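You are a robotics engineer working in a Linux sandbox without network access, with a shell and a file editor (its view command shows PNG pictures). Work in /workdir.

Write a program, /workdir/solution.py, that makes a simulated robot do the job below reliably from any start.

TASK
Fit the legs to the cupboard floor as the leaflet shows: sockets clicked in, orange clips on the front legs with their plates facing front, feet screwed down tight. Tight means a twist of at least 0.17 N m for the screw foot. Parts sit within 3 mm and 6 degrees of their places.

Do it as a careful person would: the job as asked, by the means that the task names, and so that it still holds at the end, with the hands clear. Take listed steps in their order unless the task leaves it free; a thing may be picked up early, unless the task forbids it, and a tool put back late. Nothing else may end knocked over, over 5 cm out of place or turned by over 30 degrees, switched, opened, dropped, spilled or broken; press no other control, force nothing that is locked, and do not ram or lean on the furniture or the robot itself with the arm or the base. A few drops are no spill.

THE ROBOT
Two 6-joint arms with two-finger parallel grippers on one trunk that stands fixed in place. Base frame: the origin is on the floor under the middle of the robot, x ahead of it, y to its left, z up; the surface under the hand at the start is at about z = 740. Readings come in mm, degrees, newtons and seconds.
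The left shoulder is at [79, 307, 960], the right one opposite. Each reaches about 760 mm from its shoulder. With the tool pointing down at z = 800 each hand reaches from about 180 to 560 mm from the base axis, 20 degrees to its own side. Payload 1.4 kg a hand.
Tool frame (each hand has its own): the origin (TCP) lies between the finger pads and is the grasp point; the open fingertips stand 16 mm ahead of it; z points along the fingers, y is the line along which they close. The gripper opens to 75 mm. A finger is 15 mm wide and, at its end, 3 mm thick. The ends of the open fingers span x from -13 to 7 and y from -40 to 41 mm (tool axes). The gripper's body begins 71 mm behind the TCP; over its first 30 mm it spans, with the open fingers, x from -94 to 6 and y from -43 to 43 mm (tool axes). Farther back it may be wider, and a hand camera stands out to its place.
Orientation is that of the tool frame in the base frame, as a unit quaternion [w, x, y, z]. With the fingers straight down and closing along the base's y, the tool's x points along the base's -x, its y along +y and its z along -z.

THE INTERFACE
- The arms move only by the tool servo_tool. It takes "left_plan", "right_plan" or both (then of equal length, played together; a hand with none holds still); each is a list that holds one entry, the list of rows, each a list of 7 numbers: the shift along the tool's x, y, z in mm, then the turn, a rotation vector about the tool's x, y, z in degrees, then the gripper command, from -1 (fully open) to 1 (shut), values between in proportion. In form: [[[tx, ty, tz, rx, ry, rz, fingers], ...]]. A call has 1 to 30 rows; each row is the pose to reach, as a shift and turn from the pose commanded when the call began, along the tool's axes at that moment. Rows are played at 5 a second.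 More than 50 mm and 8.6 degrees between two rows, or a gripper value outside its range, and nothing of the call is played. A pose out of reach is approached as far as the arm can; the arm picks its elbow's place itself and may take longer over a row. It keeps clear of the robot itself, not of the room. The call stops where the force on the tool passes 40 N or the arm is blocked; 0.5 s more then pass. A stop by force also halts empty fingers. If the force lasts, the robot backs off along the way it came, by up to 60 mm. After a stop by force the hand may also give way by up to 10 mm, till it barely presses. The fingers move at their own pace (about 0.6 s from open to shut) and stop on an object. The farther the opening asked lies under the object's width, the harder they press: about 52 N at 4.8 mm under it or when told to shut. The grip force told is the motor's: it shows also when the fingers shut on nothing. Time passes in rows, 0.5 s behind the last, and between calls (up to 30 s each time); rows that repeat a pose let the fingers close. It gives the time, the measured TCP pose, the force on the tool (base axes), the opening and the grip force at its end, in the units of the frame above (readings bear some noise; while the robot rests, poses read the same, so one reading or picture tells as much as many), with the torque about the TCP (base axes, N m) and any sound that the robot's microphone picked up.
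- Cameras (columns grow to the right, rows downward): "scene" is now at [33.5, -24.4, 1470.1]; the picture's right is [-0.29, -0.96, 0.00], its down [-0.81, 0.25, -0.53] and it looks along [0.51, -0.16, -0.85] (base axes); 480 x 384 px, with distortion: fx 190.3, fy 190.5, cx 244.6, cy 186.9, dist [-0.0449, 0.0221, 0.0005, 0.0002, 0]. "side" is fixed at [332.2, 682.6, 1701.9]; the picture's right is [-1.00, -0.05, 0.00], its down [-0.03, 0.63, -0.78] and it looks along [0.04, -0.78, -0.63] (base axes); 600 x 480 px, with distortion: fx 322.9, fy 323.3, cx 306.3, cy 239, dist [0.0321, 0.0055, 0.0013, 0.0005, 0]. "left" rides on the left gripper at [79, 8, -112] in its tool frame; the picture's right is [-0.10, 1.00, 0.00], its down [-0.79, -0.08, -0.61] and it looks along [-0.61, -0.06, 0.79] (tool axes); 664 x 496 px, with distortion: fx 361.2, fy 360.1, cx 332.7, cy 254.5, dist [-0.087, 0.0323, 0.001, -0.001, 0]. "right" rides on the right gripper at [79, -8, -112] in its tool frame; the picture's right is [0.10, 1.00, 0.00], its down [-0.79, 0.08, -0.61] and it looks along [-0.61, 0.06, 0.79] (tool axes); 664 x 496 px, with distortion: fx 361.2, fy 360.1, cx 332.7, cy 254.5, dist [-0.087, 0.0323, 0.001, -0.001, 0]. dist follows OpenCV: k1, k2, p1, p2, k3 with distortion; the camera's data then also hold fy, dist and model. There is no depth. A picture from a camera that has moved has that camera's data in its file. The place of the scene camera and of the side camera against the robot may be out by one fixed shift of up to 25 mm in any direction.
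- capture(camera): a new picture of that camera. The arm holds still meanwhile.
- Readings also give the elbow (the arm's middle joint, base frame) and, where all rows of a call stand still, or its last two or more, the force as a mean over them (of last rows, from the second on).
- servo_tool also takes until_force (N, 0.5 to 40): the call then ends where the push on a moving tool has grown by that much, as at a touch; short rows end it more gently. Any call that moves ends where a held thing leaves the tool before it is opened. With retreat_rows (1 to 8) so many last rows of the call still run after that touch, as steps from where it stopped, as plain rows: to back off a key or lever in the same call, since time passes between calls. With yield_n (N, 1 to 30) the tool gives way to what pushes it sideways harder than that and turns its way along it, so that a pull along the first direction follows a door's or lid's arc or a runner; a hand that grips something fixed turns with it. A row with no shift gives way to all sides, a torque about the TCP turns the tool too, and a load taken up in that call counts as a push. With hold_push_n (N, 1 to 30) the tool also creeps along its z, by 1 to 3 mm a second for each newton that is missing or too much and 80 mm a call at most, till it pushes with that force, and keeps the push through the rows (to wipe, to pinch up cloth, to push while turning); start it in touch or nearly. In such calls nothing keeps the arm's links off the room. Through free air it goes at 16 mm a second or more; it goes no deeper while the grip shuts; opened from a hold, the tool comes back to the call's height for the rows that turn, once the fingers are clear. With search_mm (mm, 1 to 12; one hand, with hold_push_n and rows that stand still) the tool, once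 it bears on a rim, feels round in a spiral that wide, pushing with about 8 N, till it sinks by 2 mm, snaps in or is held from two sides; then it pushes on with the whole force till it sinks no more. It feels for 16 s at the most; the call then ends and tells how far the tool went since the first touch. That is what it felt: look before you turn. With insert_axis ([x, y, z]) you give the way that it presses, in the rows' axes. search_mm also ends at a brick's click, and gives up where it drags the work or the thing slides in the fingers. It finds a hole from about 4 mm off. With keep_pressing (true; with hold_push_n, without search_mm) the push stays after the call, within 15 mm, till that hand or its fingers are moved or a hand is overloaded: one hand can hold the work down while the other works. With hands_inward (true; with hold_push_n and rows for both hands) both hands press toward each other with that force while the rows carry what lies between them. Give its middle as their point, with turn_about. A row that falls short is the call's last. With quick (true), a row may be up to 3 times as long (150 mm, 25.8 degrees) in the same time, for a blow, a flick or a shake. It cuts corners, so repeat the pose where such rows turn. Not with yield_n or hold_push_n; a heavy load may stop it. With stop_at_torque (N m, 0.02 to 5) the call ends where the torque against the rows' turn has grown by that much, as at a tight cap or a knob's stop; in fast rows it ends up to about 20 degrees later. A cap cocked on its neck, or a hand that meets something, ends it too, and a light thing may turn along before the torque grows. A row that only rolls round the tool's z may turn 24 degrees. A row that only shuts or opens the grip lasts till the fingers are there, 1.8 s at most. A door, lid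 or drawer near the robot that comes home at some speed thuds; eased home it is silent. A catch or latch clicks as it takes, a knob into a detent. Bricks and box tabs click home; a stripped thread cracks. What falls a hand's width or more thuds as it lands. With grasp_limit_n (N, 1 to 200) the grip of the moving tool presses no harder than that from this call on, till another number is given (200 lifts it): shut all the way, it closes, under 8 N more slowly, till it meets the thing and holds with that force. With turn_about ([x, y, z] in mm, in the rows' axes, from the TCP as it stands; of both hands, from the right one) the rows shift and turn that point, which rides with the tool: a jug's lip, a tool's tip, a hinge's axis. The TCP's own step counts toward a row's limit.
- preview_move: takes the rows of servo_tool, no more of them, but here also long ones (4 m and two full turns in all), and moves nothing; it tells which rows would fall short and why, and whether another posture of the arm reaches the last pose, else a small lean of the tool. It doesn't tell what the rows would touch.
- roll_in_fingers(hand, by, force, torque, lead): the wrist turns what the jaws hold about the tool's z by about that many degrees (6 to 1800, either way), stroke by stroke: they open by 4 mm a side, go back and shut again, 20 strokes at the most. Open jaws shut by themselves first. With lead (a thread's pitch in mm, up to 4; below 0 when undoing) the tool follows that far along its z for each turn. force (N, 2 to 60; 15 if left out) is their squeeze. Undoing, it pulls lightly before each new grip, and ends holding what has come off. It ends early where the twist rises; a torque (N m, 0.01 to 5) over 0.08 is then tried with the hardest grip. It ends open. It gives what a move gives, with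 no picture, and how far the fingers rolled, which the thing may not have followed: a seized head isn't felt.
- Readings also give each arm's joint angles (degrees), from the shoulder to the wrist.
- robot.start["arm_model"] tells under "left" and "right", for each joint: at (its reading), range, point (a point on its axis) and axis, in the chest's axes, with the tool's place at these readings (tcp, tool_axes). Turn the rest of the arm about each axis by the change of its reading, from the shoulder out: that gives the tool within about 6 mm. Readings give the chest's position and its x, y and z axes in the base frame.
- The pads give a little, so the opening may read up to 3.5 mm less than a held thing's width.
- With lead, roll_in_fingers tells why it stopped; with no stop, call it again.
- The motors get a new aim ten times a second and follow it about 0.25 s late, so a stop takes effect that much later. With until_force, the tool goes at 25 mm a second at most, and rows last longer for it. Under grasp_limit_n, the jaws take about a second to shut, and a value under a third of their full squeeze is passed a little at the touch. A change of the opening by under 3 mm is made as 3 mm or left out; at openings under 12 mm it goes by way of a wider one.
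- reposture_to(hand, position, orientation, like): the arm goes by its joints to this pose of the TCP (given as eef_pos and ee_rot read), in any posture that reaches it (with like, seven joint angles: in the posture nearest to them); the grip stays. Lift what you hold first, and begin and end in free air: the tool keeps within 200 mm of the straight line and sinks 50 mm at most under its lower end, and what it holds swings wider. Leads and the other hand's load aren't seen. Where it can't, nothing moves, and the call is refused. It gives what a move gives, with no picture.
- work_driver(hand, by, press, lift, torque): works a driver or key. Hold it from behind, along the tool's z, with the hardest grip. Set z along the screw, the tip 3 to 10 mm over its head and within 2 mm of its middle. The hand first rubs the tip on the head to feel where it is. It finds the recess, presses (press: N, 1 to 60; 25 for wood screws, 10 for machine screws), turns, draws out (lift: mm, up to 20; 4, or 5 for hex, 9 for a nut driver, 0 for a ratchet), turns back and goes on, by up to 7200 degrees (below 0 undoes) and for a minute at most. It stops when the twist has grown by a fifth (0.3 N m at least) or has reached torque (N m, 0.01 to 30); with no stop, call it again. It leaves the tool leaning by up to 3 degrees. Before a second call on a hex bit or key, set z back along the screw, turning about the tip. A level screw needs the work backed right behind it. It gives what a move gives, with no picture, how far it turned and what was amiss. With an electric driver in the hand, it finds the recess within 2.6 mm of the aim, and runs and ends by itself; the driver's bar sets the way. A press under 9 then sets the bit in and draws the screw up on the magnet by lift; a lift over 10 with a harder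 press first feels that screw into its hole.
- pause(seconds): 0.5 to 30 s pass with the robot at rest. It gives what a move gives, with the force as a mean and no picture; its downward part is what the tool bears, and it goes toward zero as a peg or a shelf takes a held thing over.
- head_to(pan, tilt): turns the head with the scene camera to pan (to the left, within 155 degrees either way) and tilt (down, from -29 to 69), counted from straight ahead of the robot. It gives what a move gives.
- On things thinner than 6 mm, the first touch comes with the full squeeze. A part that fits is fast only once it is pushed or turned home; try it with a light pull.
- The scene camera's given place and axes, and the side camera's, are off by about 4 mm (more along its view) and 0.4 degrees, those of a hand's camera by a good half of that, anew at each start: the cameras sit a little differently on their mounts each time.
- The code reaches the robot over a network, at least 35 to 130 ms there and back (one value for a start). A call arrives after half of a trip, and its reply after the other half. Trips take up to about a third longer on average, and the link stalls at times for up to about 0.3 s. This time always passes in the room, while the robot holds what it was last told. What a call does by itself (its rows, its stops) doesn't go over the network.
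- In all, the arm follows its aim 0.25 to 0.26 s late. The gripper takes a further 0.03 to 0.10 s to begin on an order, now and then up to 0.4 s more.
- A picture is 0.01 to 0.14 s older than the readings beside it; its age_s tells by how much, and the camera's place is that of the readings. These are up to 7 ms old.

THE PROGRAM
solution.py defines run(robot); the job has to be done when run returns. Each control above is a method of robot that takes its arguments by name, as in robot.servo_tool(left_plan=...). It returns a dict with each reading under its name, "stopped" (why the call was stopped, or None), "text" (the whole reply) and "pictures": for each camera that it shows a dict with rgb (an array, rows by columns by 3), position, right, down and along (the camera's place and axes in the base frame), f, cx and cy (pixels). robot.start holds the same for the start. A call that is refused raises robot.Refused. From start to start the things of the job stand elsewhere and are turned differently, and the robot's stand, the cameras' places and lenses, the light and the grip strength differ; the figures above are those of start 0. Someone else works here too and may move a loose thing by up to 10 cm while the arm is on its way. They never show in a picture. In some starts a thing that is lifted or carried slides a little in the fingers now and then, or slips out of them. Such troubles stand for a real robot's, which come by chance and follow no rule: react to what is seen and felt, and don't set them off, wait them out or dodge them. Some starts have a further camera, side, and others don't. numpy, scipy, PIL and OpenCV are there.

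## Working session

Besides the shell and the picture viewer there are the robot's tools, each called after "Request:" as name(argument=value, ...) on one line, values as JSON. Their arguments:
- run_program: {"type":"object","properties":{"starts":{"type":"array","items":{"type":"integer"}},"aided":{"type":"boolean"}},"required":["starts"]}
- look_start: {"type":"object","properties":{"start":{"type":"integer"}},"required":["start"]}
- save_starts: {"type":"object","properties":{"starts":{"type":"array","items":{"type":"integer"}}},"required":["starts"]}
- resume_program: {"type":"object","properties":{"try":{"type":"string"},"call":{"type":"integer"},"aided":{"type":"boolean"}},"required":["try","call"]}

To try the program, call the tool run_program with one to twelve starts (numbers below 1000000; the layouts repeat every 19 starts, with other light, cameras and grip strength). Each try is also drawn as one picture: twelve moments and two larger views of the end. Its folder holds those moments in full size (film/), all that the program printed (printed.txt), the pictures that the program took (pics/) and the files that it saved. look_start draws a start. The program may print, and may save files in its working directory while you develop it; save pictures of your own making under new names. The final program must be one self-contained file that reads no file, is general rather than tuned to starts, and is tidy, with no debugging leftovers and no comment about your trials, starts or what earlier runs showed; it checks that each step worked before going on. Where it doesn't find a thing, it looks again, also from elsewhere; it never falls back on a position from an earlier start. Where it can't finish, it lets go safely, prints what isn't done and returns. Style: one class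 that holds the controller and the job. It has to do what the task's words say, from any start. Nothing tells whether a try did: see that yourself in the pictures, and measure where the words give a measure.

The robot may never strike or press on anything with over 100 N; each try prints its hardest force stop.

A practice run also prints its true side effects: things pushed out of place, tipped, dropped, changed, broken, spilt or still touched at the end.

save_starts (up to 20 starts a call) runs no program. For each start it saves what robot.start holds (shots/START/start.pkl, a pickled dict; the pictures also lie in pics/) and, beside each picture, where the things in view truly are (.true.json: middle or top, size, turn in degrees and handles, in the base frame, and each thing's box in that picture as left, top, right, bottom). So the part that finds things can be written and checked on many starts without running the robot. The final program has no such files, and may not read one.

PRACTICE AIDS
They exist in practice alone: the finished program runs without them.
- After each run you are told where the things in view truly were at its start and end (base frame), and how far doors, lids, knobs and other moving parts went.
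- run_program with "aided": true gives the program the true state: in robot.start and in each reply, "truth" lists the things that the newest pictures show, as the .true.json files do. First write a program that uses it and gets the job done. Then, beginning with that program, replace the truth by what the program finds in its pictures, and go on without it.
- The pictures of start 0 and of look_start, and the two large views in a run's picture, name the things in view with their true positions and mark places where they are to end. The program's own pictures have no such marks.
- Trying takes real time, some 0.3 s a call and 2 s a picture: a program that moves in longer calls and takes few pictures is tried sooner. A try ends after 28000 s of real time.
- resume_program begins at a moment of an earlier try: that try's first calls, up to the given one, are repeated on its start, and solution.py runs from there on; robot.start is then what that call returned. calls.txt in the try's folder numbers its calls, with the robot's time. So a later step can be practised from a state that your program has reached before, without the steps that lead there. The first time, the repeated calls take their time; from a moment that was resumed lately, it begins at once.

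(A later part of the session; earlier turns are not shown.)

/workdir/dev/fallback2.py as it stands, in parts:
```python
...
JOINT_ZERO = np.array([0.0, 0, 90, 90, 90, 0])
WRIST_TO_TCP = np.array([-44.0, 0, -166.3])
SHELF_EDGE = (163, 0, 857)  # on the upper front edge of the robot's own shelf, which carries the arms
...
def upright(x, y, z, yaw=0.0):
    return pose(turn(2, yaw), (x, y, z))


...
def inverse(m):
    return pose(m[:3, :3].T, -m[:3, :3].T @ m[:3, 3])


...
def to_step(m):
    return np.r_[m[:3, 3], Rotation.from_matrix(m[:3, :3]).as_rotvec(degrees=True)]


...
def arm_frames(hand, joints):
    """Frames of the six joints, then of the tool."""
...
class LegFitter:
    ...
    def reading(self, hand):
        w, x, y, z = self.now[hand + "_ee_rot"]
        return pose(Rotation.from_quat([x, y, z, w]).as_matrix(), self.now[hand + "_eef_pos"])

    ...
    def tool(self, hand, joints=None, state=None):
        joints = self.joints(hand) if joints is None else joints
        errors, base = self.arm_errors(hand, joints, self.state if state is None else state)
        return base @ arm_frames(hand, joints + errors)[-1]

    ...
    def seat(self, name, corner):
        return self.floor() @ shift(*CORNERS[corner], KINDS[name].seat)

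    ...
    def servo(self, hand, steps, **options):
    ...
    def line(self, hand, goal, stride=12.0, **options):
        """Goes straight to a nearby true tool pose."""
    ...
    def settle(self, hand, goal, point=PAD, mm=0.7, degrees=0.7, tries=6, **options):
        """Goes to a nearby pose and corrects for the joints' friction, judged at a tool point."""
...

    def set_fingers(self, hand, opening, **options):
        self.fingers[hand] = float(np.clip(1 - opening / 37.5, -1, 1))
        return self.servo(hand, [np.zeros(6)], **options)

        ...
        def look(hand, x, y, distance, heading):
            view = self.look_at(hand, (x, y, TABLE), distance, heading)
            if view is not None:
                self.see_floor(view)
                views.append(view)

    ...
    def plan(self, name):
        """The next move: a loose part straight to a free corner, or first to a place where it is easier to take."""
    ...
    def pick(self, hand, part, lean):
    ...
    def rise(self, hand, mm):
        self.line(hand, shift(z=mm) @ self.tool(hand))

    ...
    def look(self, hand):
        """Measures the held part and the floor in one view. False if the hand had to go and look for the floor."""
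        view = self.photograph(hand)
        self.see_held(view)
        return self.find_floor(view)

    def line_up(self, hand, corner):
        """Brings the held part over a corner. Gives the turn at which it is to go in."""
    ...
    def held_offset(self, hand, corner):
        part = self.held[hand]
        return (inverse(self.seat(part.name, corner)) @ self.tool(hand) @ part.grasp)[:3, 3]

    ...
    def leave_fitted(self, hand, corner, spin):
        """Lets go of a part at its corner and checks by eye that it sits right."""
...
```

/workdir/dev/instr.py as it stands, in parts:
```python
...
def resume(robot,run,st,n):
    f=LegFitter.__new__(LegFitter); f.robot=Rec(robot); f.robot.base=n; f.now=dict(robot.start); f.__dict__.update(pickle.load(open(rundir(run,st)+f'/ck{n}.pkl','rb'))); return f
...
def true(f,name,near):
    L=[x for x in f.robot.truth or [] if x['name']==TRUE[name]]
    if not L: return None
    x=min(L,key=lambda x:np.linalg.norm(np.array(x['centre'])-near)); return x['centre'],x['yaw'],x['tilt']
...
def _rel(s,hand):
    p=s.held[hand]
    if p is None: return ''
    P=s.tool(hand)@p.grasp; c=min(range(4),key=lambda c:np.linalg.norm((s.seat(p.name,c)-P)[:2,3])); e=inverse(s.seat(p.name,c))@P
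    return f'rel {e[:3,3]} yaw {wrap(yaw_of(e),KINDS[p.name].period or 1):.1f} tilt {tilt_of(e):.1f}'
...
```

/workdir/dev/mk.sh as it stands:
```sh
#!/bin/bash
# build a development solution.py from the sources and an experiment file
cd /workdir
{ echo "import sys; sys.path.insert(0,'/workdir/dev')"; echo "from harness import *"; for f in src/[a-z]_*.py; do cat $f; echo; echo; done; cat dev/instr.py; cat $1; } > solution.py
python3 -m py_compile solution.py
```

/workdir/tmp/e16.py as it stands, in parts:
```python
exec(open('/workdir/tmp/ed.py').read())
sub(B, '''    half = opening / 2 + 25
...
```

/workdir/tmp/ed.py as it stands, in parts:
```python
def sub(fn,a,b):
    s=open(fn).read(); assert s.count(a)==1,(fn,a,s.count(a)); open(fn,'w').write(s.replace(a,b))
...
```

```bash
cd /workdir; grep -n "" runs/032_start208/log.txt | sed -n '/PLAN socket.*-> 1/,/INSPECT/p' | cut -c1-170 | grep -v "servo l {} \|held\|settle"; grep -h "until_force': 22" runs/032_start20[568]/log.txt runs/030*/log.txt | grep -o "heard: snap stopped in row [0-9]*" | sort | uniq -c
```

```text
82:PLAN socket [505.6 198.8] left -37.5 -30 -> 1 cost 2.0 1.4s
83:   locate p28 socket 0 sup 0.96 n 194 [-0.3 -1.9  0. ] -0.2 true ([506.0, 197.0, 757.0], -90.0, 0)
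84:  #78 t=111.3 servo l {'until_force': 16} F [-0.8, 0.2, 1.1] Tz -0.01 w 61.6 0.1 | 
85:  #79 t=112.0 servo l {'until_force': 16} F [3.8, -1.5, -1.4] Tz -0.04 w 61.6 0.0 | 
87:  #80 t=113.0 servo l {'grasp_limit_n': 200} F [0.8, 0.0, 0.4] Tz -0.02 w 36.7 59.9 | 
89:PICKED left socket w 36.7 # 82 114.2
91:   measure p30 l sup 0.90 n 323 surprise 0.8 [-0.8 -0.1 -0.7 -0.   0.1  0.1]
94:   measure p31 l sup 0.97 n 278 surprise 2.1 [-0.3  0.5  0.6  0.1  0.   0.1]
96:  #96 t=129.4 servo l {'until_force': 22} F [-4.5, 5.4, 3.9] Tz 0.06 w 36.7 60.3 | stopped in row 11 (left hand): the force on the tool changed by as much as was asked
97:  PUSH 22 rel [12.  11.7  9.3] yaw 0.0 tilt 3.5 snap # 96
99:  #99 t=133.7 servo l {'until_force': 22} F [-1.4, 2.1, 1.2] Tz -0.02 w 36.7 60.0 | stopped in row 10 (left hand): the force on the tool changed by as much as was aske
100:  PUSH 22 rel [ 0.6 -0.1  1.5] yaw 0.1 tilt 0.2 snap # 99
101:  #100 t=136.1 servo l {'until_force': 30} F [-1.4, 1.7, 5.0] Tz -0.04 w 36.7 59.8 | stopped in row 9 (left hand): the force on the tool changed by as much as was ask
102:  PUSH 30 rel [0.4 0.3 1. ] yaw 0.1 tilt 0.4 snap # 100
104:  #108 t=144.6 servo l {'until_force': 22} F [-2.7, 2.5, 2.5] Tz 0.0 w 36.7 60.1 | stopped in row 11 (left hand): the force on the tool changed by as much as was aske
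105:  PUSH 22 rel [0.1 0.2 1.4] yaw 0.1 tilt 0.4 snap # 108
106:  #109 t=147.1 servo l {'until_force': 30} F [-6.2, 6.2, 5.4] Tz 0.07 w 36.7 59.8 | stopped in row 9 (left hand): the force on the tool changed by as much as was aske
107:  PUSH 30 rel [0.2 0.5 0.7] yaw 0.2 tilt 0.2 snap # 109
110:   measure p32 l sup 0.42 n 279 surprise 2.4 [-0.3 -0.9 -0.3 -0.   0.   0.7]
111:   measure p32 l sup 0.99 n 245 surprise 3.1 [ 2.1  0.6  6.4 -0.1 -2.1 -0. ]
112:   measure p32 l sup 1.00 n 273 surprise 3.7 [-0.3 -0.4  7.4 -0.5 -2.  -0. ]
113:   measure p32 l sup 0.99 n 245 surprise 3.1 [ 2.1  0.6  6.4 -0.1 -2.1 -0. ]
114:   measure p32 l sup 1.00 n 273 surprise 3.7 [-0.3 -0.4  7.4 -0.5 -2.  -0. ]
116:  #119 t=156.5 servo l {'until_force': 22} F [-7.7, 6.3, 16.0] Tz -0.2 w 36.7 59.4 | 
117:  PUSH 22 rel [-0.7 -2.1 -8.3] yaw -0.3 tilt 0.9 snap # 119
118:  #120 t=158.2 servo l {'until_force': 30} F [-12.9, 10.5, 29.6] Tz 0.09 w 37.0 59.7 | heard: snap
119:  PUSH 30 rel [  2.6   2.4 -13.9] yaw 0.4 tilt 1.2 snap # 120
121:   measure p33 l sup 0.53 n 260 surprise 3.9 [-2.  -0.5 -3.1 -0.4  0.3 -0.5]
122:   measure p33 l sup 1.00 n 233 surprise 2.7 [ 1.5  1.3 -4.5  0.2  1.5  0. ]
123:   measure p33 l sup 1.00 n 253 surprise 3.0 [ 2.4  1.6 -4.8  0.3  1.5  0. ]
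124:   measure p33 l sup 1.00 n 232 surprise 2.6 [ 1.   1.1 -4.3  0.1  1.5  0. ]
125:   measure p33 l sup 1.00 n 253 surprise 3.0 [ 2.4  1.6 -4.8  0.3  1.5  0. ]
126:  INSPECT p33 socket 1 True sup 1.00 n 179 [ 0.1 -1.3  0.2 -0.2  0.  -0.3] z 0.2 yaw 0.1 true ([416.0, -128.0, 766.0], -88.0, 0) -88.0
     10 heard: snap stopped in row 10
     12 heard: snap stopped in row 11
      1 heard: snap stopped in row 12
      1 heard: snap stopped in row 7
      2 heard: snap stopped in row 8
      9 heard: snap stopped in row 9
```

```bash
cd /workdir; cat tmp/ed.py; cat dev/x5.py dev/x8.py; cat dev/snap.py; sed -n 283,330p src/d_robot.py
```

```text
def sub(fn,a,b):
    s=open(fn).read(); assert s.count(a)==1,(fn,a,s.count(a)); open(fn,'w').write(s.replace(a,b))
def cut(fn,a,b,new):
    s=open(fn).read(); assert s.count(a)==1,(fn,a,s.count(a)); i=s.index(a); j=s.index(b,i+1) if b else len(s); open(fn,'w').write(s[:i]+new+s[j:])
A,B,C,D,E=['/workdir/src/'+n+'.py' for n in('a_geom','b_parts','c_vision','d_robot','e_job')]
def run(robot):
    f=resume(robot,11,13,132); hand='left'; part=f.held[hand]; corner=0
    def show(tag,pic=True):
        if pic: v=f.photograph(hand); f.loosen_floor(.5,.2); f.see_floor(v)
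        P=f.tool(hand); e=apply(inverse(f.seat('foot',0)),apply(P,PAD))-[0,0,27]
        log('S',tag,e,round(yaw_of(P@pose(POINT_DOWN))),[true(f,n,P[:3,3])[:2] for n in('foot','floor')]+[true(f,n,P[:3,3])[1] for n in('leg','clip')] if pic else '',f.now[hand+'_contact_force'],'Tz',f.now[hand+'_ft_torque'][2],f.opening(hand),f.now[hand+'_grasp_force'],f.robot.n)
    G=lambda h,z,p=0: tool_pose(apply(f.seat('foot',0),[0,0,27+z]),h,p)@shift(*-PAD)
    def rows(hs,zs,p=0):
        o=inverse(f.reading(hand)); return [to_step(o@arm_frames(hand,f.joints_for(hand,G(h,z,p)))[-1]) for h,z in zip(hs,zs)]
    head=lambda: wrap(yaw_of(f.tool(hand)@pose(POINT_DOWN))+50)-50
    f.set_fingers(hand,64); f.held[hand]=None; part.corner=0; part.pose=shift(z=12)
    z=11.5
    def back(to):
        h=head(); f.servo(hand,rows(np.linspace(h,to,int(abs(to-h)/22)+2)[1:],[z]*30),quick=True); f.settle(hand,G(to,z),mm=1.2,tries=2)
    for k in range(14):
        back(30)
        if k%2==0: show('open')
        f.set_fingers(hand,0,grasp_limit_n=10)
        hs=np.linspace(30,-140,23)[1:]
        r=f.servo(hand,rows(hs,z+(hs-30)/90),stop_at_torque=.15); show('turned',bool(r['stopped']))
        z+=(head()-30)/90
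        if r['stopped']: break
        f.set_fingers(hand,62)
    checkpoint(f)
    for grip in (6,10,15,22,30,50):
        f.set_fingers(hand,62); back(0); f.set_fingers(hand,0,grasp_limit_n=grip)
        for j in range(3):
            f.servo(hand,rows(head()-np.array([2,4,6.]),[z]*3)); show(f'grip {grip}',j==2)
        if 'crack' in str(f.sounds): break
class Dropper(Rec):
    """lets a carried part go now and then, to exercise the recovery"""
    def servo_tool(s,**k):
        f=s.fitter; h='left' if 'left_plan' in k else 'right'; p=f.held[h]; call=Rec.__getattr__(s,'servo_tool'); rows=k[h+'_plan'][0]
        if p is not None and len(k)==1 and len(rows)>=6 and p.kind is KINDS[p.name] and id(p.spread)!=0:
            done=sum(q.name==p.name and q.corner is not None for q in f.parts)
            if (p.name,done) in s.todo:
                s.todo.remove((p.name,done)); i=int(s.rng.integers(2,len(rows))); w=1-(p.kind.width+7)/37.5
                part=[list(r) for r in rows[:i+1]]+[list(rows[i])]*2
                part=part[:i]+[r[:6]+[w] for r in part[i:]]
                call(**{h+'_plan':[part[:30]]}); o=call(**{h+'_plan':[[[0.]*6+[1.]]]}); log('DROPPED',p.name,o[h+'_eef_pos'],'#',s.n); return o
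        return call(**k)
def run(robot):
    r=Dropper(robot); r.rng=np.random.default_rng(int(abs(sum(robot.start['right_eef_pos'])*10+robot.start['pictures']['left']['rgb'].sum())))
    r.todo=[('socket',i) for i in range(4)]
    r.fitter=LegFitter(r); fa=LegFitter.fit_all; LegFitter.fit_all=lambda s,n: n=='socket' and fa(s,n)
    global print; print=log
    go(r.fitter)
# snapshots of the fitter before and after each picture (development only)
def add_snapshots(L,out,pics,truth):
    ph,sv=L.photograph,L.servo; cur=[]
    def data(f): return pickle.dumps({k:({a:b for a,b in x.items() if a not in('pictures','truth','text','arm_model')} if k=='now' else x) for k,x in f.__dict__.items() if k!='robot'})
    def flush():
        if cur:
            f,rec=cur.pop(); rec['after']=data(f); pickle.dump(rec,out); out.flush()
    def photograph(f,h):
        flush(); v=ph(f,h)
        cur.append((f,dict(n=pics(f),call=f.robot.n,before=data(f),truth=truth(f),hand=h,joints=v.joints,opening=v.opening,
                    cam=dict(f=v.focal[0],fy=v.focal[1],cx=v.centre[0],cy=v.centre[1],dist=v.dist))))
        return v
    def servo(f,*a,**k): flush(); return sv(f,*a,**k)
    L.photograph,L.servo=photograph,servo
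    return flush
            before, play = self.spread.copy(), np.arange(len(self.state))[ARM_STATE[view.hand]][PLAY]
            self.loosen_floor(3, 1.2)
            self.spread[play, play] += 0.6 ** 2
            shape, shown = self.floor_shape(holes=False)
            expected = view.from_world @ self.floor()
            starts = expected, slide_shape(view, shape, expected, self.mask(view, shown), 44)[1]
            wide = max((self.fit_floor(view, start) for start in starts), key=lambda f: f.support)
            fit = wide if wide.support > max(fit.support - 0.03, 0.7) else fit
            self.spread = before
        if fit.support < 0.6 or fit.count < 60:
            return False
        self.learn(view, fit)
        return True

    def search_floor(self, view, moved):
        """Looks for the floor all over a view. Unless the floor may have moved, a mismatch is the arm's."""
        before = self.state.copy(), self.spread.copy()
        if self.floor_known:
            x, y, yaw = self.state[FLOOR_STATE]
            span = np.arange(-130, 131, 10.0)
            grid = x + span, y + span, yaw + np.arange(-40, 41, 5.0)
        else:
            grid = np.arange(260, 600, 12.0), np.arange(-260, 260, 12.0), np.arange(-180, 0, 6.0)
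        fits = []
        places = sheet_candidates([view], rectangle(*FLOOR_HALF, 0), shift(z=FLOOR_TOP), *grid, 5)
        for (x, y, yaw), half_turn in itertools.product(places, [0] if self.floor_known else [0, 180]):
            if moved:
                self.state[FLOOR_STATE] = x, y, yaw + half_turn
                self.loosen_floor(15, 4)
            fit = self.fit_floor(view, view.from_world @ upright(x, y, FLOOR_TOP, yaw + half_turn))
            fit.merit = fit.support * min(fit.count / 250, 1) + self.front_evidence(view, fit.to_camera)
            fits.append(fit)
            self.state, self.spread = before[0].copy(), before[1].copy()
        best = max(fits, key=lambda f: f.merit, default=None)
        if best is None or best.support < 0.8 or best.count < (120 if self.floor_known else 250) or best.surprise > 6:
            return False
        self.learn(view, best)
        self.floor_known = True
        return True

    @staticmethod
    def front_evidence(view, to_camera):
        """How much darker the floor is where the word FRONT should be than at the opposite edge."""
        ink = []
        for side in (-1, 1):
            spots = box(np.arange(-40, 41, 2), side * np.arange(68, 112, 2), [0])
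            pixels = project(view, apply(to_camera, spots))
            grey = sample(view.grey, pixels[usable(view, view.robot, pixels)])
```

```bash
cd /workdir; cp -r src tmp/src_v2b; cat > tmp/e1.py <<'E'
exec(open('/workdir/tmp/ed.py').read())
sub(A,'''WRIST_TO_TCP =''','''JOINT_GIVE = np.array([0.18, 0.18, 0.18, 4.7, 4.6, 4.6])  # degrees for each N m of load
WRIST_TO_TCP =''')
sub(D,'''    def set_fingers(self''','''    def push(self, hand, goal, force):
        """Goes toward a nearby pose till it meets that force, and ends without leaning on what it has met."""
        if self.line(hand, goal, 3, until_force=force):
            short = to_step(inverse(goal) @ self.tool(hand))
            self.servo(hand, [short / 2, short])

    def press(self, hand, force):
        """Presses the held part plumb down for a moment; with the soft wrist, a straight push also acts sideways."""
        joints, origin = self.joints(hand), inverse(self.reading(hand))
        heights = [(arm_frames(hand, joints + d)[-1] @ self.held[hand].grasp)[2, 3] for d in 0.01 * np.eye(7, 6, -1)]
        bend = -force * JOINT_GIVE * np.subtract(heights[1:], heights[0]) / np.radians(0.01) / 1000
        shares = 0.2, 0.4, 0.6, 0.8, 0.9, 1, 1, 0.7, 0.35, 0
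        self.servo(hand, [to_step(origin @ arm_frames(hand, joints + share * bend)[-1]) for share in shares])

    def set_fingers(self''')
E
python3 tmp/e1.py; cat > dev/x9.py <<'E'
def run(robot):
    np.set_printoptions(precision=2)
    f=resume(robot,32,208,74); way=f.plan('socket'); hand,corner,part=way.hand,way.corner,way.part; kind=part.kind
    f.pick(hand,part,way.lean); spin=f.line_up(hand,corner)
    goal=lambda x,y,z: f.seat(part.name, corner) @ upright(x, y, z, spin) @ inverse(part.grasp)
    def st(tag): log(tag,_rel(f,hand),f.now[hand+'_contact_force'],f.now[hand+'_ft_torque'],'clicks',f.clicks,true(f,'floor',np.zeros(3)))
    f.settle(hand, goal(0, 0, kind.travel + 5), part.grasp[:3, 3], mm=1.0, tries=4); f.look(hand)
    for aim in [(3,-3),(-3,-3),(0,0),(0,-1),(-1,0),(0,1),(1,0)]:
        f.settle(hand, goal(*aim, kind.travel + 2), part.grasp[:3, 3], mm=0.5); st('before')
        f.push(hand,goal(*aim,kind.travel-14),14); st('after')
        h=f.held_offset(hand,corner)[2]
        if h<7: break
        f.rise(hand,kind.travel+4-h); st('risen')
    for F in (10,15,20,25,30,36):
        joints, origin = f.joints(hand), inverse(f.reading(hand))
        heights = [(arm_frames(hand, joints + d)[-1] @ part.grasp)[2, 3] for d in 0.01 * np.eye(7, 6, -1)]
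        bend = -F * JOINT_GIVE * np.subtract(heights[1:], heights[0]) / np.radians(0.01) / 1000
        P=[arm_frames(hand, joints + share * bend)[-1] for share in (.2,.4,.6,.8,.9,1,1,.7,.35,0)]
        r=f.servo(hand,[to_step(origin@p) for p in P[:7]]); log('F',F,'bend',bend,'moved',f.joints(hand)-joints); st('top')
        if not r['stopped']: f.servo(hand,[to_step(inverse(P[6])@p) for p in P[7:]])
        st('back')
    f.leave_fitted(hand,corner,spin); st('end')
E
dev/mk.sh dev/x9.py
```

```text
(no output)
```

Request:
resume_program(try="032_start208", call=74, aided=true)

```text
start 208: the program ran to its end; ended at 158 s after 45 calls; force stops 0; side effects: none; picture: runs/033_start208/film.png
truly, at the start (base frame, mm): cupboard floor middle [487.0, -20.0, 749.0], turned -88.0 degrees; cabinet leg middle [359.0, -214.0, 786.0], turned -85.0 degrees; cabinet leg middle [460.0, -218.0, 786.0], turned -91.0 degrees; cabinet leg middle [541.0, -221.0, 786.0], turned -78.0 degrees; cabinet leg middle [603.0, -216.0, 786.0], turned -50.0 degrees; plinth clip middle [348.0, -292.0, 748.0], turned -40.0 degrees; plinth clip middle [601.0, -296.0, 748.0], turned -123.0 degrees; leg socket middle [340.0, 224.0, 757.0], turned -108.0 degrees; screw foot middle [359.0, 312.0, 756.0], turned 20.0 degrees; leg socket middle [430.0, 199.0, 757.0], turned -91.0 degrees; screw foot middle [448.0, 272.0, 756.0], turned -93.0 degrees; leg socket middle [506.0, 197.0, 757.0], turned -90.0 degrees; screw foot middle [509.0, 345.0, 756.0], turned -97.0 degrees; leg socket middle [601.0, 184.0, 757.0], turned -177.0 degrees; screw foot middle [598.0, 289.0, 756.0], turned -67.0 degrees; star knob middle [436.0, 490.0, 832.0], turned -90.0 degrees
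truly, at the end (base frame, mm): cupboard floor middle [486.0, -18.0, 749.0], turned -89.0 degrees; cabinet leg middle [359.0, -214.0, 786.0], turned -85.0 degrees; cabinet leg middle [460.0, -218.0, 786.0], turned -91.0 degrees; cabinet leg middle [541.0, -221.0, 786.0], turned -78.0 degrees; cabinet leg middle [603.0, -216.0, 786.0], turned -50.0 degrees; plinth clip middle [348.0, -292.0, 748.0], turned -40.0 degrees; plinth clip middle [601.0, -296.0, 748.0], turned -123.0 degrees; leg socket middle [340.0, 224.0, 757.0], turned -108.0 degrees; screw foot middle [359.0, 312.0, 756.0], turned 20.0 degrees; leg socket middle [408.0, 86.0, 766.0], turned -89.0 degrees; screw foot middle [448.0, 272.0, 756.0], turned -93.0 degrees; leg socket middle [412.0, -124.0, 766.0], turned -89.0 degrees; screw foot middle [509.0, 345.0, 756.0], turned -97.0 degrees; leg socket middle [601.0, 184.0, 757.0], turned -177.0 degrees; screw foot middle [598.0, 289.0, 756.0], turned -67.0 degrees; cupboard legs leaflet middle [801.0, -79.0, 873.0], turned -84.0 degrees
```

```bash
cd /workdir; grep -v "held\|measure\|settle\|locate" runs/033_start208/log.txt | cut -c1-200
```

```text
PLAN socket [505.65 198.78] left -37.5 -30 -> 1 cost 2.0 1.6s
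  #4 t=111.4 servo l {'until_force': 16} F [0.1, -0.1, 0.4] Tz 0.05 w 61.6 0.0 | 
  #5 t=112.2 servo l {'until_force': 16} F [-0.1, 0.1, 0.4] Tz 0.0 w 61.6 0.0 | 
  #6 t=113.3 servo l {'grasp_limit_n': 200} F [0.7, -0.1, 2.1] Tz 0.0 w 36.7 60.1 | 
PICKED left socket w 36.7 # 82 114.6
before rel [ 3.13 -2.87 11.94] yaw -0.0 tilt 0.1 [-1.7, 3.6, -0.3] [0.02, -0.01, -0.01] clicks 1 ([488.0, -20.0, 749.0], -88.0, 0)
  #15 t=123.5 servo l {'until_force': 14} F [2.1, -3.8, 1.4] Tz -0.02 w 36.7 59.7 | stopped in row 6 (left hand): the force on the tool changed by as much as was asked; the commanded pose now lies on 
  PUSH 14 rel [ 3.89 -2.1  11.09] yaw 0.1 tilt 0.4 None # 89
after rel [ 3.89 -2.1  11.09] yaw 0.1 tilt 0.4 [2.1, -3.8, 1.4] [0.09, 0.02, -0.02] clicks 1 ([488.0, -20.0, 749.0], -88.0, 0)
risen rel [ 4.16 -2.45 12.44] yaw -0.1 tilt 0.2 [-3.3, 5.4, 0.2] [-0.04, -0.04, -0.02] clicks 1 ([488.0, -20.0, 749.0], -88.0, 0)
before rel [-2.91 -2.6  11.72] yaw 0.0 tilt 0.2 [-0.9, 2.3, -0.5] [0.0, 0.0, 0.03] clicks 1 ([488.0, -20.0, 749.0], -88.0, 0)
  #23 t=130.6 servo l {'until_force': 14} F [2.4, -2.8, 1.9] Tz 0.04 w 36.7 60.3 | stopped in row 5 (left hand): the force on the tool changed by as much as was asked; the commanded pose now lies on t
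  PUSH 14 rel [-1.14 -1.19 10.69] yaw 0.1 tilt 0.7 None # 97
after rel [-1.14 -1.19 10.69] yaw 0.1 tilt 0.7 [2.4, -2.8, 1.9] [0.05, 0.02, 0.04] clicks 1 ([488.0, -20.0, 749.0], -88.0, 0)
risen rel [-2.57 -1.93 12.04] yaw 0.1 tilt 0.2 [-1.8, 1.2, -0.4] [-0.02, -0.04, 0.04] clicks 1 ([488.0, -20.0, 749.0], -88.0, 0)
before rel [-0.01  0.43 11.64] yaw -0.1 tilt 0.1 [1.5, -1.6, -0.9] [-0.04, 0.0, 0.04] clicks 1 ([488.0, -20.0, 749.0], -88.0, 0)
  #29 t=136.1 servo l {'until_force': 14} F [-1.6, 1.0, 10.0] Tz 0.08 w 36.7 60.3 | 
  PUSH 14 rel [ 0.39 -0.72  4.82] yaw 0.2 tilt 0.0 None # 103
after rel [ 1.27 -1.37  6.64] yaw 0.3 tilt 0.2 [-2.5, 5.3, -2.7] [-0.05, -0.02, -0.15] clicks 1 ([488.0, -20.0, 749.0], -88.0, 0)
F 10 bend [-0.    0.97  0.58  4.04 -0.4  -0.01] moved [-0.04  0.25  0.1   0.14  0.05 -0.21]
top rel [-0.97 -2.1   3.47] yaw 0.2 tilt 0.4 [-0.7, 1.2, 9.0] [-0.1, -0.03, -0.07] clicks 1 ([488.0, -20.0, 749.0], -88.0, 0)
back rel [ 0.91 -0.74  6.5 ] yaw 0.2 tilt 0.3 [3.6, -6.8, -0.9] [0.05, 0.07, -0.06] clicks 1 ([488.0, -20.0, 749.0], -88.0, 0)
F 15 bend [-0.    1.45  0.87  6.12 -0.62 -0.01] moved [ 0.19  0.04  0.91 -0.27  0.01 -0.12]
top rel [-1.83 -4.68  1.43] yaw -0.1 tilt 0.4 [2.2, -2.2, 12.6] [-0.12, -0.03, -0.07] clicks 1 ([488.0, -20.0, 749.0], -88.0, 0)
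back rel [ 0.43 -1.01  5.55] yaw 0.2 tilt 0.2 [-3.5, 5.7, -3.8] [-0.04, -0.11, -0.11] clicks 1 ([488.0, -20.0, 749.0], -88.0, 0)
F 20 bend [-0.    1.93  1.16  8.07 -0.86 -0.  ] moved [ 0.04  0.6   0.31  0.23 -0.21 -0.24]
top rel [-3.29 -4.78 -2.25] yaw -0.1 tilt 1.1 [0.8, -2.7, 12.2] [-0.08, -0.15, -0.08] clicks 1 ([488.0, -20.0, 749.0], -88.0, 0)
  #36 t=146.3 servo l {} F [-3.4, 5.8, -5.3] Tz -0.19 w 36.7 59.8 | heard: snap
back rel [-0.43 -2.52  2.9 ] yaw -0.1 tilt 0.6 [-3.4, 5.8, -5.3] [-0.19, -0.15, -0.19] clicks 2 ([487.0, -19.0, 749.0], -89.0, 0)
F 25 bend [-0.    2.41  1.43  9.75 -1.06  0.01] moved [ 0.02  0.27  1.    0.4  -0.27 -0.3 ]
top rel [-7.31 -8.58 -5.74] yaw -0.5 tilt 2.3 [2.3, -2.3, 18.5] [-0.3, -0.26, -0.19] clicks 2 ([486.0, -19.0, 749.0], -89.0, 0)
back rel [-1.68 -3.21  2.17] yaw -0.2 tilt 0.5 [-3.4, 4.5, -4.7] [-0.17, -0.17, -0.13] clicks 2 ([486.0, -18.0, 749.0], -89.0, 0)
F 30 bend [-0.    2.89  1.71 11.73 -1.22  0.  ] moved [ 0.09  0.91 -0.16  1.6  -0.5  -0.21]
top rel [ -8.18 -10.78  -7.74] yaw -0.7 tilt 2.9 [1.0, 0.5, 23.3] [-0.42, -0.36, -0.2] clicks 2 ([486.0, -18.0, 749.0], -89.0, 0)
back rel [-1.85 -4.28  1.52] yaw -0.3 tilt 0.8 [-6.4, 8.2, -4.0] [-0.21, -0.16, -0.18] clicks 2 ([486.0, -18.0, 749.0], -89.0, 0)
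F 36 bend [-0.    3.46  2.05 13.87 -1.46  0.01] moved [-0.    0.88  1.02  0.47 -0.26 -0.21]
top rel [-11.18 -11.85 -12.93] yaw -0.6 tilt 3.2 [5.2, -5.6, 24.5] [0.17, -0.08, -0.17] clicks 2 ([486.0, -18.0, 749.0], -89.0, 0)
back rel [-1.59 -4.97  2.16] yaw -0.4 tilt 1.0 [-4.9, 5.5, -6.0] [-0.17, -0.08, -0.28] clicks 2 ([486.0, -18.0, 749.0], -89.0, 0)
  INSPECT p5 socket 1 True sup 1.00 n 205 [-0.38 -1.44  0.75 -0.05  0.21  0.44] z 0.7 yaw 0.1 true ([412.0, -124.0, 766.0], -89.0, 0) -89.0
end  [-1.7, 2.2, -1.9] [-0.07, -0.03, -0.02] clicks 2 ([486.0, -18.0, 749.0], -89.0, 0)
```

```bash
cd /workdir; cat > tmp/t84.py <<'E'
import re,glob,collections,numpy as np
rows=[]
for d in sorted(glob.glob('/workdir/runs/0*_start*')):
    if int(d.split('/')[-1][:3])<20: continue
    try: L=open(d+'/log.txt').read().splitlines()
    except: continue
    cur=None
    for l in L:
        if l.startswith('PLAN'):
            w=l.split(); cur=dict(d=d[-12:],name=w[1],H=[]); rows.append(cur)
        if l.startswith(('SETBACK','RIGHTING')): cur=None
        m=re.match(r'   held p(\d+) sup (\S+)/(\d) n (\d+) \[(.*)\]',l)
        if m and cur: cur['H'].append((int(m.group(1)),float(m.group(2)),int(m.group(3)),int(m.group(4)),np.array([float(x) for x in m.group(5).split()])))
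for name in ('socket','leg','clip','foot'):
    R=[r for r in rows if r['name']==name and len(r['H'])>1]
    print(name,len(R))
    for i in (0,1,2):
        Q=[r['H'][i] for r in R if len(r['H'])>i]
        print('  ',i,'sup',np.percentile([q[1] for q in Q],[0,2,10,50,90]).round(2),'|x|95',np.percentile(np.abs([q[4] for q in Q]),95,axis=0).round(1),'max',np.abs([q[4] for q in Q]).max(0))
    for r in R:
        if min(h[1] for h in r['H'][1:3])<0.72 or np.abs([h[4][4] for h in r['H']]).max()>3: print('     ',r['d'],[(h[0],h[1],h[4][[0,2,4]].tolist()) for h in r['H'][:3]])
E
python3 tmp/t84.py | cut -c1-200
```

```text
socket 249
   0 sup [0.61 0.73 0.8  0.89 0.98] |x|95 [1.8 0.3 2.  0.6 0.8 0.2 0.6] max [3.1 0.9 3.9 2.  2.1 0.6 1.5]
   1 sup [0.24 0.84 0.88 0.96 0.99] |x|95 [0.8 0.2 1.  0.3 0.5 0.1 0.4] max [ 7.1  4.  28.1  2.  12.3  0.2  6.8]
   2 sup [0.78 0.8  0.83 0.92 0.96] |x|95 [0.3 0.1 0.3 0.1 0.4 0.  0.2] max [0.6 0.1 3.1 0.1 1.  0.1 0.3]
      /024_start64 [(29, 0.83, [-0.3, -0.1, 0.0]), (30, 0.31, [-5.3, -8.8, -4.8])]
      /026_start81 [(109, 1.0, [0.1, -1.4, -0.5]), (110, 0.24, [-7.1, 28.1, 12.3])]
      032_start201 [(43, 0.86, [0.5, -3.9, -0.3]), (44, 0.91, [0.8, -0.9, 0.0]), (45, 0.94, [-0.1, 0.1, 0.5])]
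leg 135
   0 sup [0.   0.7  0.89 0.97 1.  ] |x|95 [1.2 0.3 1.3 0.5 1.5 0.2 1.5] max [4.2 0.4 3.3 0.7 4.3 0.3 7.9]
   1 sup [0.89 0.94 0.96 0.99 1.  ] |x|95 [0.8 0.1 0.8 0.2 1.1 0.1 1.7] max [2.2 0.2 5.6 0.5 5.6 0.3 3.4]
   2 sup [0.86 0.87 0.89 0.97 1.  ] |x|95 [0.2 0.  0.1 0.1 0.2 0.  0.4] max [0.4 0.1 0.3 0.2 0.6 0.1 0.9]
      /024_start75 [(56, 0.63, [1.0, 1.3, 1.3]), (57, 1.0, [-2.2, -3.3, -3.3]), (58, 0.94, [-0.1, 0.1, 0.2])]
      032_start201 [(82, 0.93, [-1.9, -0.1, 3.8]), (83, 0.96, [1.8, -0.9, -5.6]), (84, 0.95, [0.1, 0.0, 0.1])]
      032_start208 [(57, 0.74, [-4.2, 3.3, 4.3]), (58, 0.97, [1.8, -3.4, -5.5]), (59, 0.99, [0.2, -0.1, -0.2])]
clip 60
   0 sup [0.   0.9  0.94 0.97 0.99] |x|95 [1.6 0.2 1.2 0.3 1.1 0.1 0.8] max [2.  0.2 3.6 0.6 7.2 0.2 1.5]
   1 sup [0.57 0.9  0.92 0.98 0.99] |x|95 [0.1 0.1 0.4 0.1 0.4 0.  0.1] max [0.4 0.2 4.8 1.5 9.3 0.6 3.5]
   2 sup [0.59 0.88 0.92 0.98 0.99] |x|95 [0.1 0.  0.1 0.  0.2 0.  0.1] max [0.1 0.  0.1 0.2 0.3 0.2 0.4]
      /023_start25 [(85, 0.9, [-1.2, -3.6, -7.2]), (86, 0.99, [-0.1, 0.3, -0.2]), (87, 0.99, [-0.0, 0.1, -0.0])]
      /024_start67 [(68, 0.98, [1.5, -0.0, -0.4]), (69, 0.57, [-0.1, 4.8, 9.3]), (70, 0.59, [-0.0, 0.1, 0.3])]
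foot 115
   0 sup [0.54 0.59 0.7  0.86 0.95] |x|95 [2.5 0.2 2.5 0.4 1.6 0.2 3.3] max [ 4.7  0.5  4.9  1.3 10.   0.5  4.5]
   1 sup [0.53 0.71 0.79 0.91 0.95] |x|95 [0.4 0.1 1.2 0.2 1.3 0.1 1.5] max [1.1 0.2 2.  0.4 3.4 0.2 2.7]
   2 sup [0.63 0.7  0.81 0.92 0.96] |x|95 [0.3 0.1 0.4 0.1 0.2 0.  0.8] max [ 0.7  0.1  0.8  0.8 11.3  0.3  4. ]
      /020_start42 [(134, 0.54, [-0.6, -3.1, 10.0]), (135, 0.71, [-1.1, -2.0, 0.9]), (136, 0.72, [0.0, -0.1, -0.2])]
      /020_start46 [(129, 0.66, [0.4, -1.0, 9.1]), (130, 0.53, [0.1, -0.3, -0.2]), (131, 0.63, [-0.7, 0.4, -11.3])]
      /024_start61 [(130, 0.58, [0.0, -0.9, 7.7]), (131, 0.79, [0.6, -0.1, -3.4]), (132, 0.75, [-0.0, -0.2, -1.3])]
      /024_start74 [(129, 0.74, [0.5, -0.7, -1.5]), (130, 0.74, [0.1, -0.0, 0.1]), (131, 0.69, [-0.1, 0.1, 0.1])]
      032_start208 [(96, 0.75, [4.7, -4.2, -8.7]), (97, 0.66, [-0.0, -0.0, -0.0]), (98, 0.67, [0.3, -0.3, 0.3])]
```

```bash
cd /workdir; cat src/c_vision.py | sed -n 1,150p
```

```text
# ---------------------------------------------------------------- pictures


def make_view(picture):
    rgb = cv2.GaussianBlur(picture["rgb"].astype(np.float32), (0, 0), 0.8)
    grey = rgb.mean(2)
    lit = rgb[grey > np.percentile(grey, 40)]
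    rgb /= np.median(lit / (lit.mean(1, keepdims=True) + 1), 0)
    red, green, blue = rgb.transpose(2, 0, 1)
    return Record(grey=grey, orange=(red - blue) / np.median(lit), size=np.array(grey.shape[::-1]),
                  green=np.argwhere((green > 1.3 * red + 4) & (green > 1.03 * blue))[:, ::-1],
                  focal=np.array([picture["f"], picture["fy"]]), dist=picture["dist"],
                  centre=np.array([picture["cx"], picture["cy"]]), robot=np.zeros(grey.shape, np.uint8))


def distort(view, flat):
    """Pixels of points on the plane one unit ahead of the camera."""
    flat = np.clip(flat, -2, 2)
    x, y = flat[..., 0], flat[..., 1]
    k1, k2, p1, p2, _ = view.dist
    r2 = x * x + y * y
    scale = 1 + r2 * (k1 + k2 * r2)
    bent = np.stack([x * scale + 2 * p1 * x * y + p2 * (r2 + 2 * x * x),
                     y * scale + 2 * p2 * x * y + p1 * (r2 + 2 * y * y)], -1)
    return bent * view.focal + view.centre


def flatten(points):
    return points[..., :2] / np.maximum(points[..., 2:], 1e-3)


def project(view, points):
    return distort(view, flatten(points))


def rays(view, pixels):
    flat = (pixels - view.centre) / view.focal
    for _ in range(8):
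        flat = flat + (pixels - distort(view, flat)) / view.focal
    return np.concatenate([flat, np.ones_like(flat[..., :1])], -1)


def sample(image, pixels):
    return map_coordinates(image, [pixels[..., 1], pixels[..., 0]], order=1, mode="nearest")


def usable(view, mask, pixels, border=3):
    """Which pixels lie in the picture and off the mask."""
    inside = np.all((pixels >= border) & (pixels < view.size - 1 - border), -1)
    at = np.clip(np.rint(pixels), 0, view.size - 1).astype(int)
    return inside & (mask[at[..., 1], at[..., 0]] == 0)


def hull_of(flat):
    return cv2.convexHull((flat * 1000).astype(np.float32), returnPoints=False)[:, 0]


def paint(view, mask, solids, to_camera, margin):
    """Marks convex solids in a mask, grown by margin pixels."""
    for corners in solids:
        points = apply(to_camera, corners)
        points = points[points[:, 2] > 10]
        if len(points) < 3:
            continue
        flat = flatten(points)
        ring = flat[hull_of(flat)]
        steps = np.linspace(0, 1, 4, endpoint=False)[:, None]
        ring = (ring[:, None] + steps * (np.roll(ring, -1, 0) - ring)[:, None]).reshape(-1, 2)
        polygon = np.rint(distort(view, ring) * 8).astype(np.int32)
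        cv2.fillPoly(mask, [polygon], 1, shift=3)
        if margin:
            cv2.polylines(mask, [polygon], True, 1, 2 * margin + 1, shift=3)
    return mask


def shelf_mask(view):
    """The pixels that the robot's own shelf covers."""
    pixels = np.stack(np.meshgrid(*(np.arange(2, size, 4.0) for size in view.size)), -1)
    covered = shelf_gap(view.camera[:3, 3], rays(view, pixels) @ view.camera[:3, :3].T) < 0
    return cv2.resize(covered.astype(np.uint8), view.grey.shape[::-1], interpolation=cv2.INTER_NEAREST)


def along_ring(ring, to_camera, view, spacing):
    """Points spread round a closed line, about spacing pixels apart, and their directions."""
    seen = apply(to_camera, ring)
    sides = np.roll(ring, -1, 0) - ring
    flat = np.clip(flatten(seen), -2, 2)
    lengths = np.linalg.norm(np.roll(flat, -1, 0) - flat, axis=1) * view.focal[0] + 1e-9
    ends = np.cumsum(lengths)
    marks = np.arange(spacing / 2, ends[-1], spacing)
    side = np.searchsorted(ends, marks)
    share = 1 - (ends[side] - marks) / lengths[side]
    directions = sides[side] / np.linalg.norm(sides[side], axis=1, keepdims=True)
    return ring[side] + share[:, None] * sides[side], directions


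def outline(view, shape, to_camera, mask, spacing=3.0):
    """Visible edge points of a shape: model points, pixels, and normals toward the brighter side."""
    rings, hulls = [], []
    for corners in shape.solids:
        seen = apply(to_camera, corners)
        if seen[:, 2].min() > 20:
            order = hull_of(flatten(seen))
            rings.append(corners[order])
            hulls.append(flatten(seen)[order])
    found = [along_ring(r, to_camera, view, spacing) for r in rings + shape.ground + shape.marks]
    if not found:
        return np.zeros((0, 3)), np.zeros((0, 2)), np.zeros((0, 2))
    owner = np.concatenate([np.full(len(f[0]), i) for i, f in enumerate(found)])
    points, directions = (np.concatenate(part) for part in zip(*found))
    pixels = project(view, apply(to_camera, points))
    keep = usable(view, mask, pixels)
    points, directions, pixels, owner = points[keep], directions[keep], pixels[keep], owner[keep]
    ahead = project(view, apply(to_camera, points + 0.1 * directions)) - pixels
    normals = np.c_[ahead[:, 1], -ahead[:, 0]] / (np.linalg.norm(ahead, axis=1, keepdims=True) + 1e-12)
    outside = flatten(apply(to_camera, points)) + normals / view.focal
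    hidden = np.zeros(len(points), bool)
    for i, hull in enumerate(hulls):
        sides = np.roll(hull, -1, 0) - hull
        offsets = outside[:, None] - hull
        hidden |= np.all(sides[:, 0] * offsets[..., 1] - sides[:, 1] * offsets[..., 0] > 0, 1) & (owner != i)
    hidden &= owner < len(rings) + len(shape.ground)
    if shape.tone != "dark":
        normals[owner < len(rings)] *= -1
    return points[~hidden], pixels[~hidden], normals[~hidden]


def contrast_of(view, tone, front, back):
    """How much brighter (for orange parts, more orange) the picture is at the front pixels than at the back."""
    if tone == "orange":
        return 0.6 * (sample(view.orange, front) - sample(view.orange, back))
    front, back = sample(view.grey, front), sample(view.grey, back)
    contrast = (front - back) / (np.maximum(front, back).max(-1, keepdims=True) + 8)
    return np.abs(contrast) if tone == "either" else contrast


def find_edges(view, tone, pixels, normals, reach):
    """Offset of the best edge along each normal, and its contrast."""
    offsets = np.arange(-reach, reach + 0.25, 0.5)
    spots = pixels[:, None] + offsets[:, None] * normals[:, None]
    steps = contrast_of(view, tone, spots + normals[:, None], spots - normals[:, None])
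    peak = (steps[:, 1:-1] >= steps[:, :-2]) & (steps[:, 1:-1] > steps[:, 2:])
    merit = np.where(peak, steps[:, 1:-1] * (1 - 0.6 * (offsets[1:-1] / reach) ** 2), -1)
    best, rows = merit.argmax(1), np.arange(len(pixels))
    a, b, c = (steps[rows, best + i] for i in range(3))
    fine = 0.25 * (a - c) / np.minimum(a - 2 * b + c, -1e-9)
    return offsets[best + 1] + np.clip(fine, -0.25, 0.25), np.where(merit[rows, best] > 0, b, 0)


def fit_shape(view, shape, place, covariance, mask, start=None, reaches=(7, 5, 3, 2.5, 2.5)):
```

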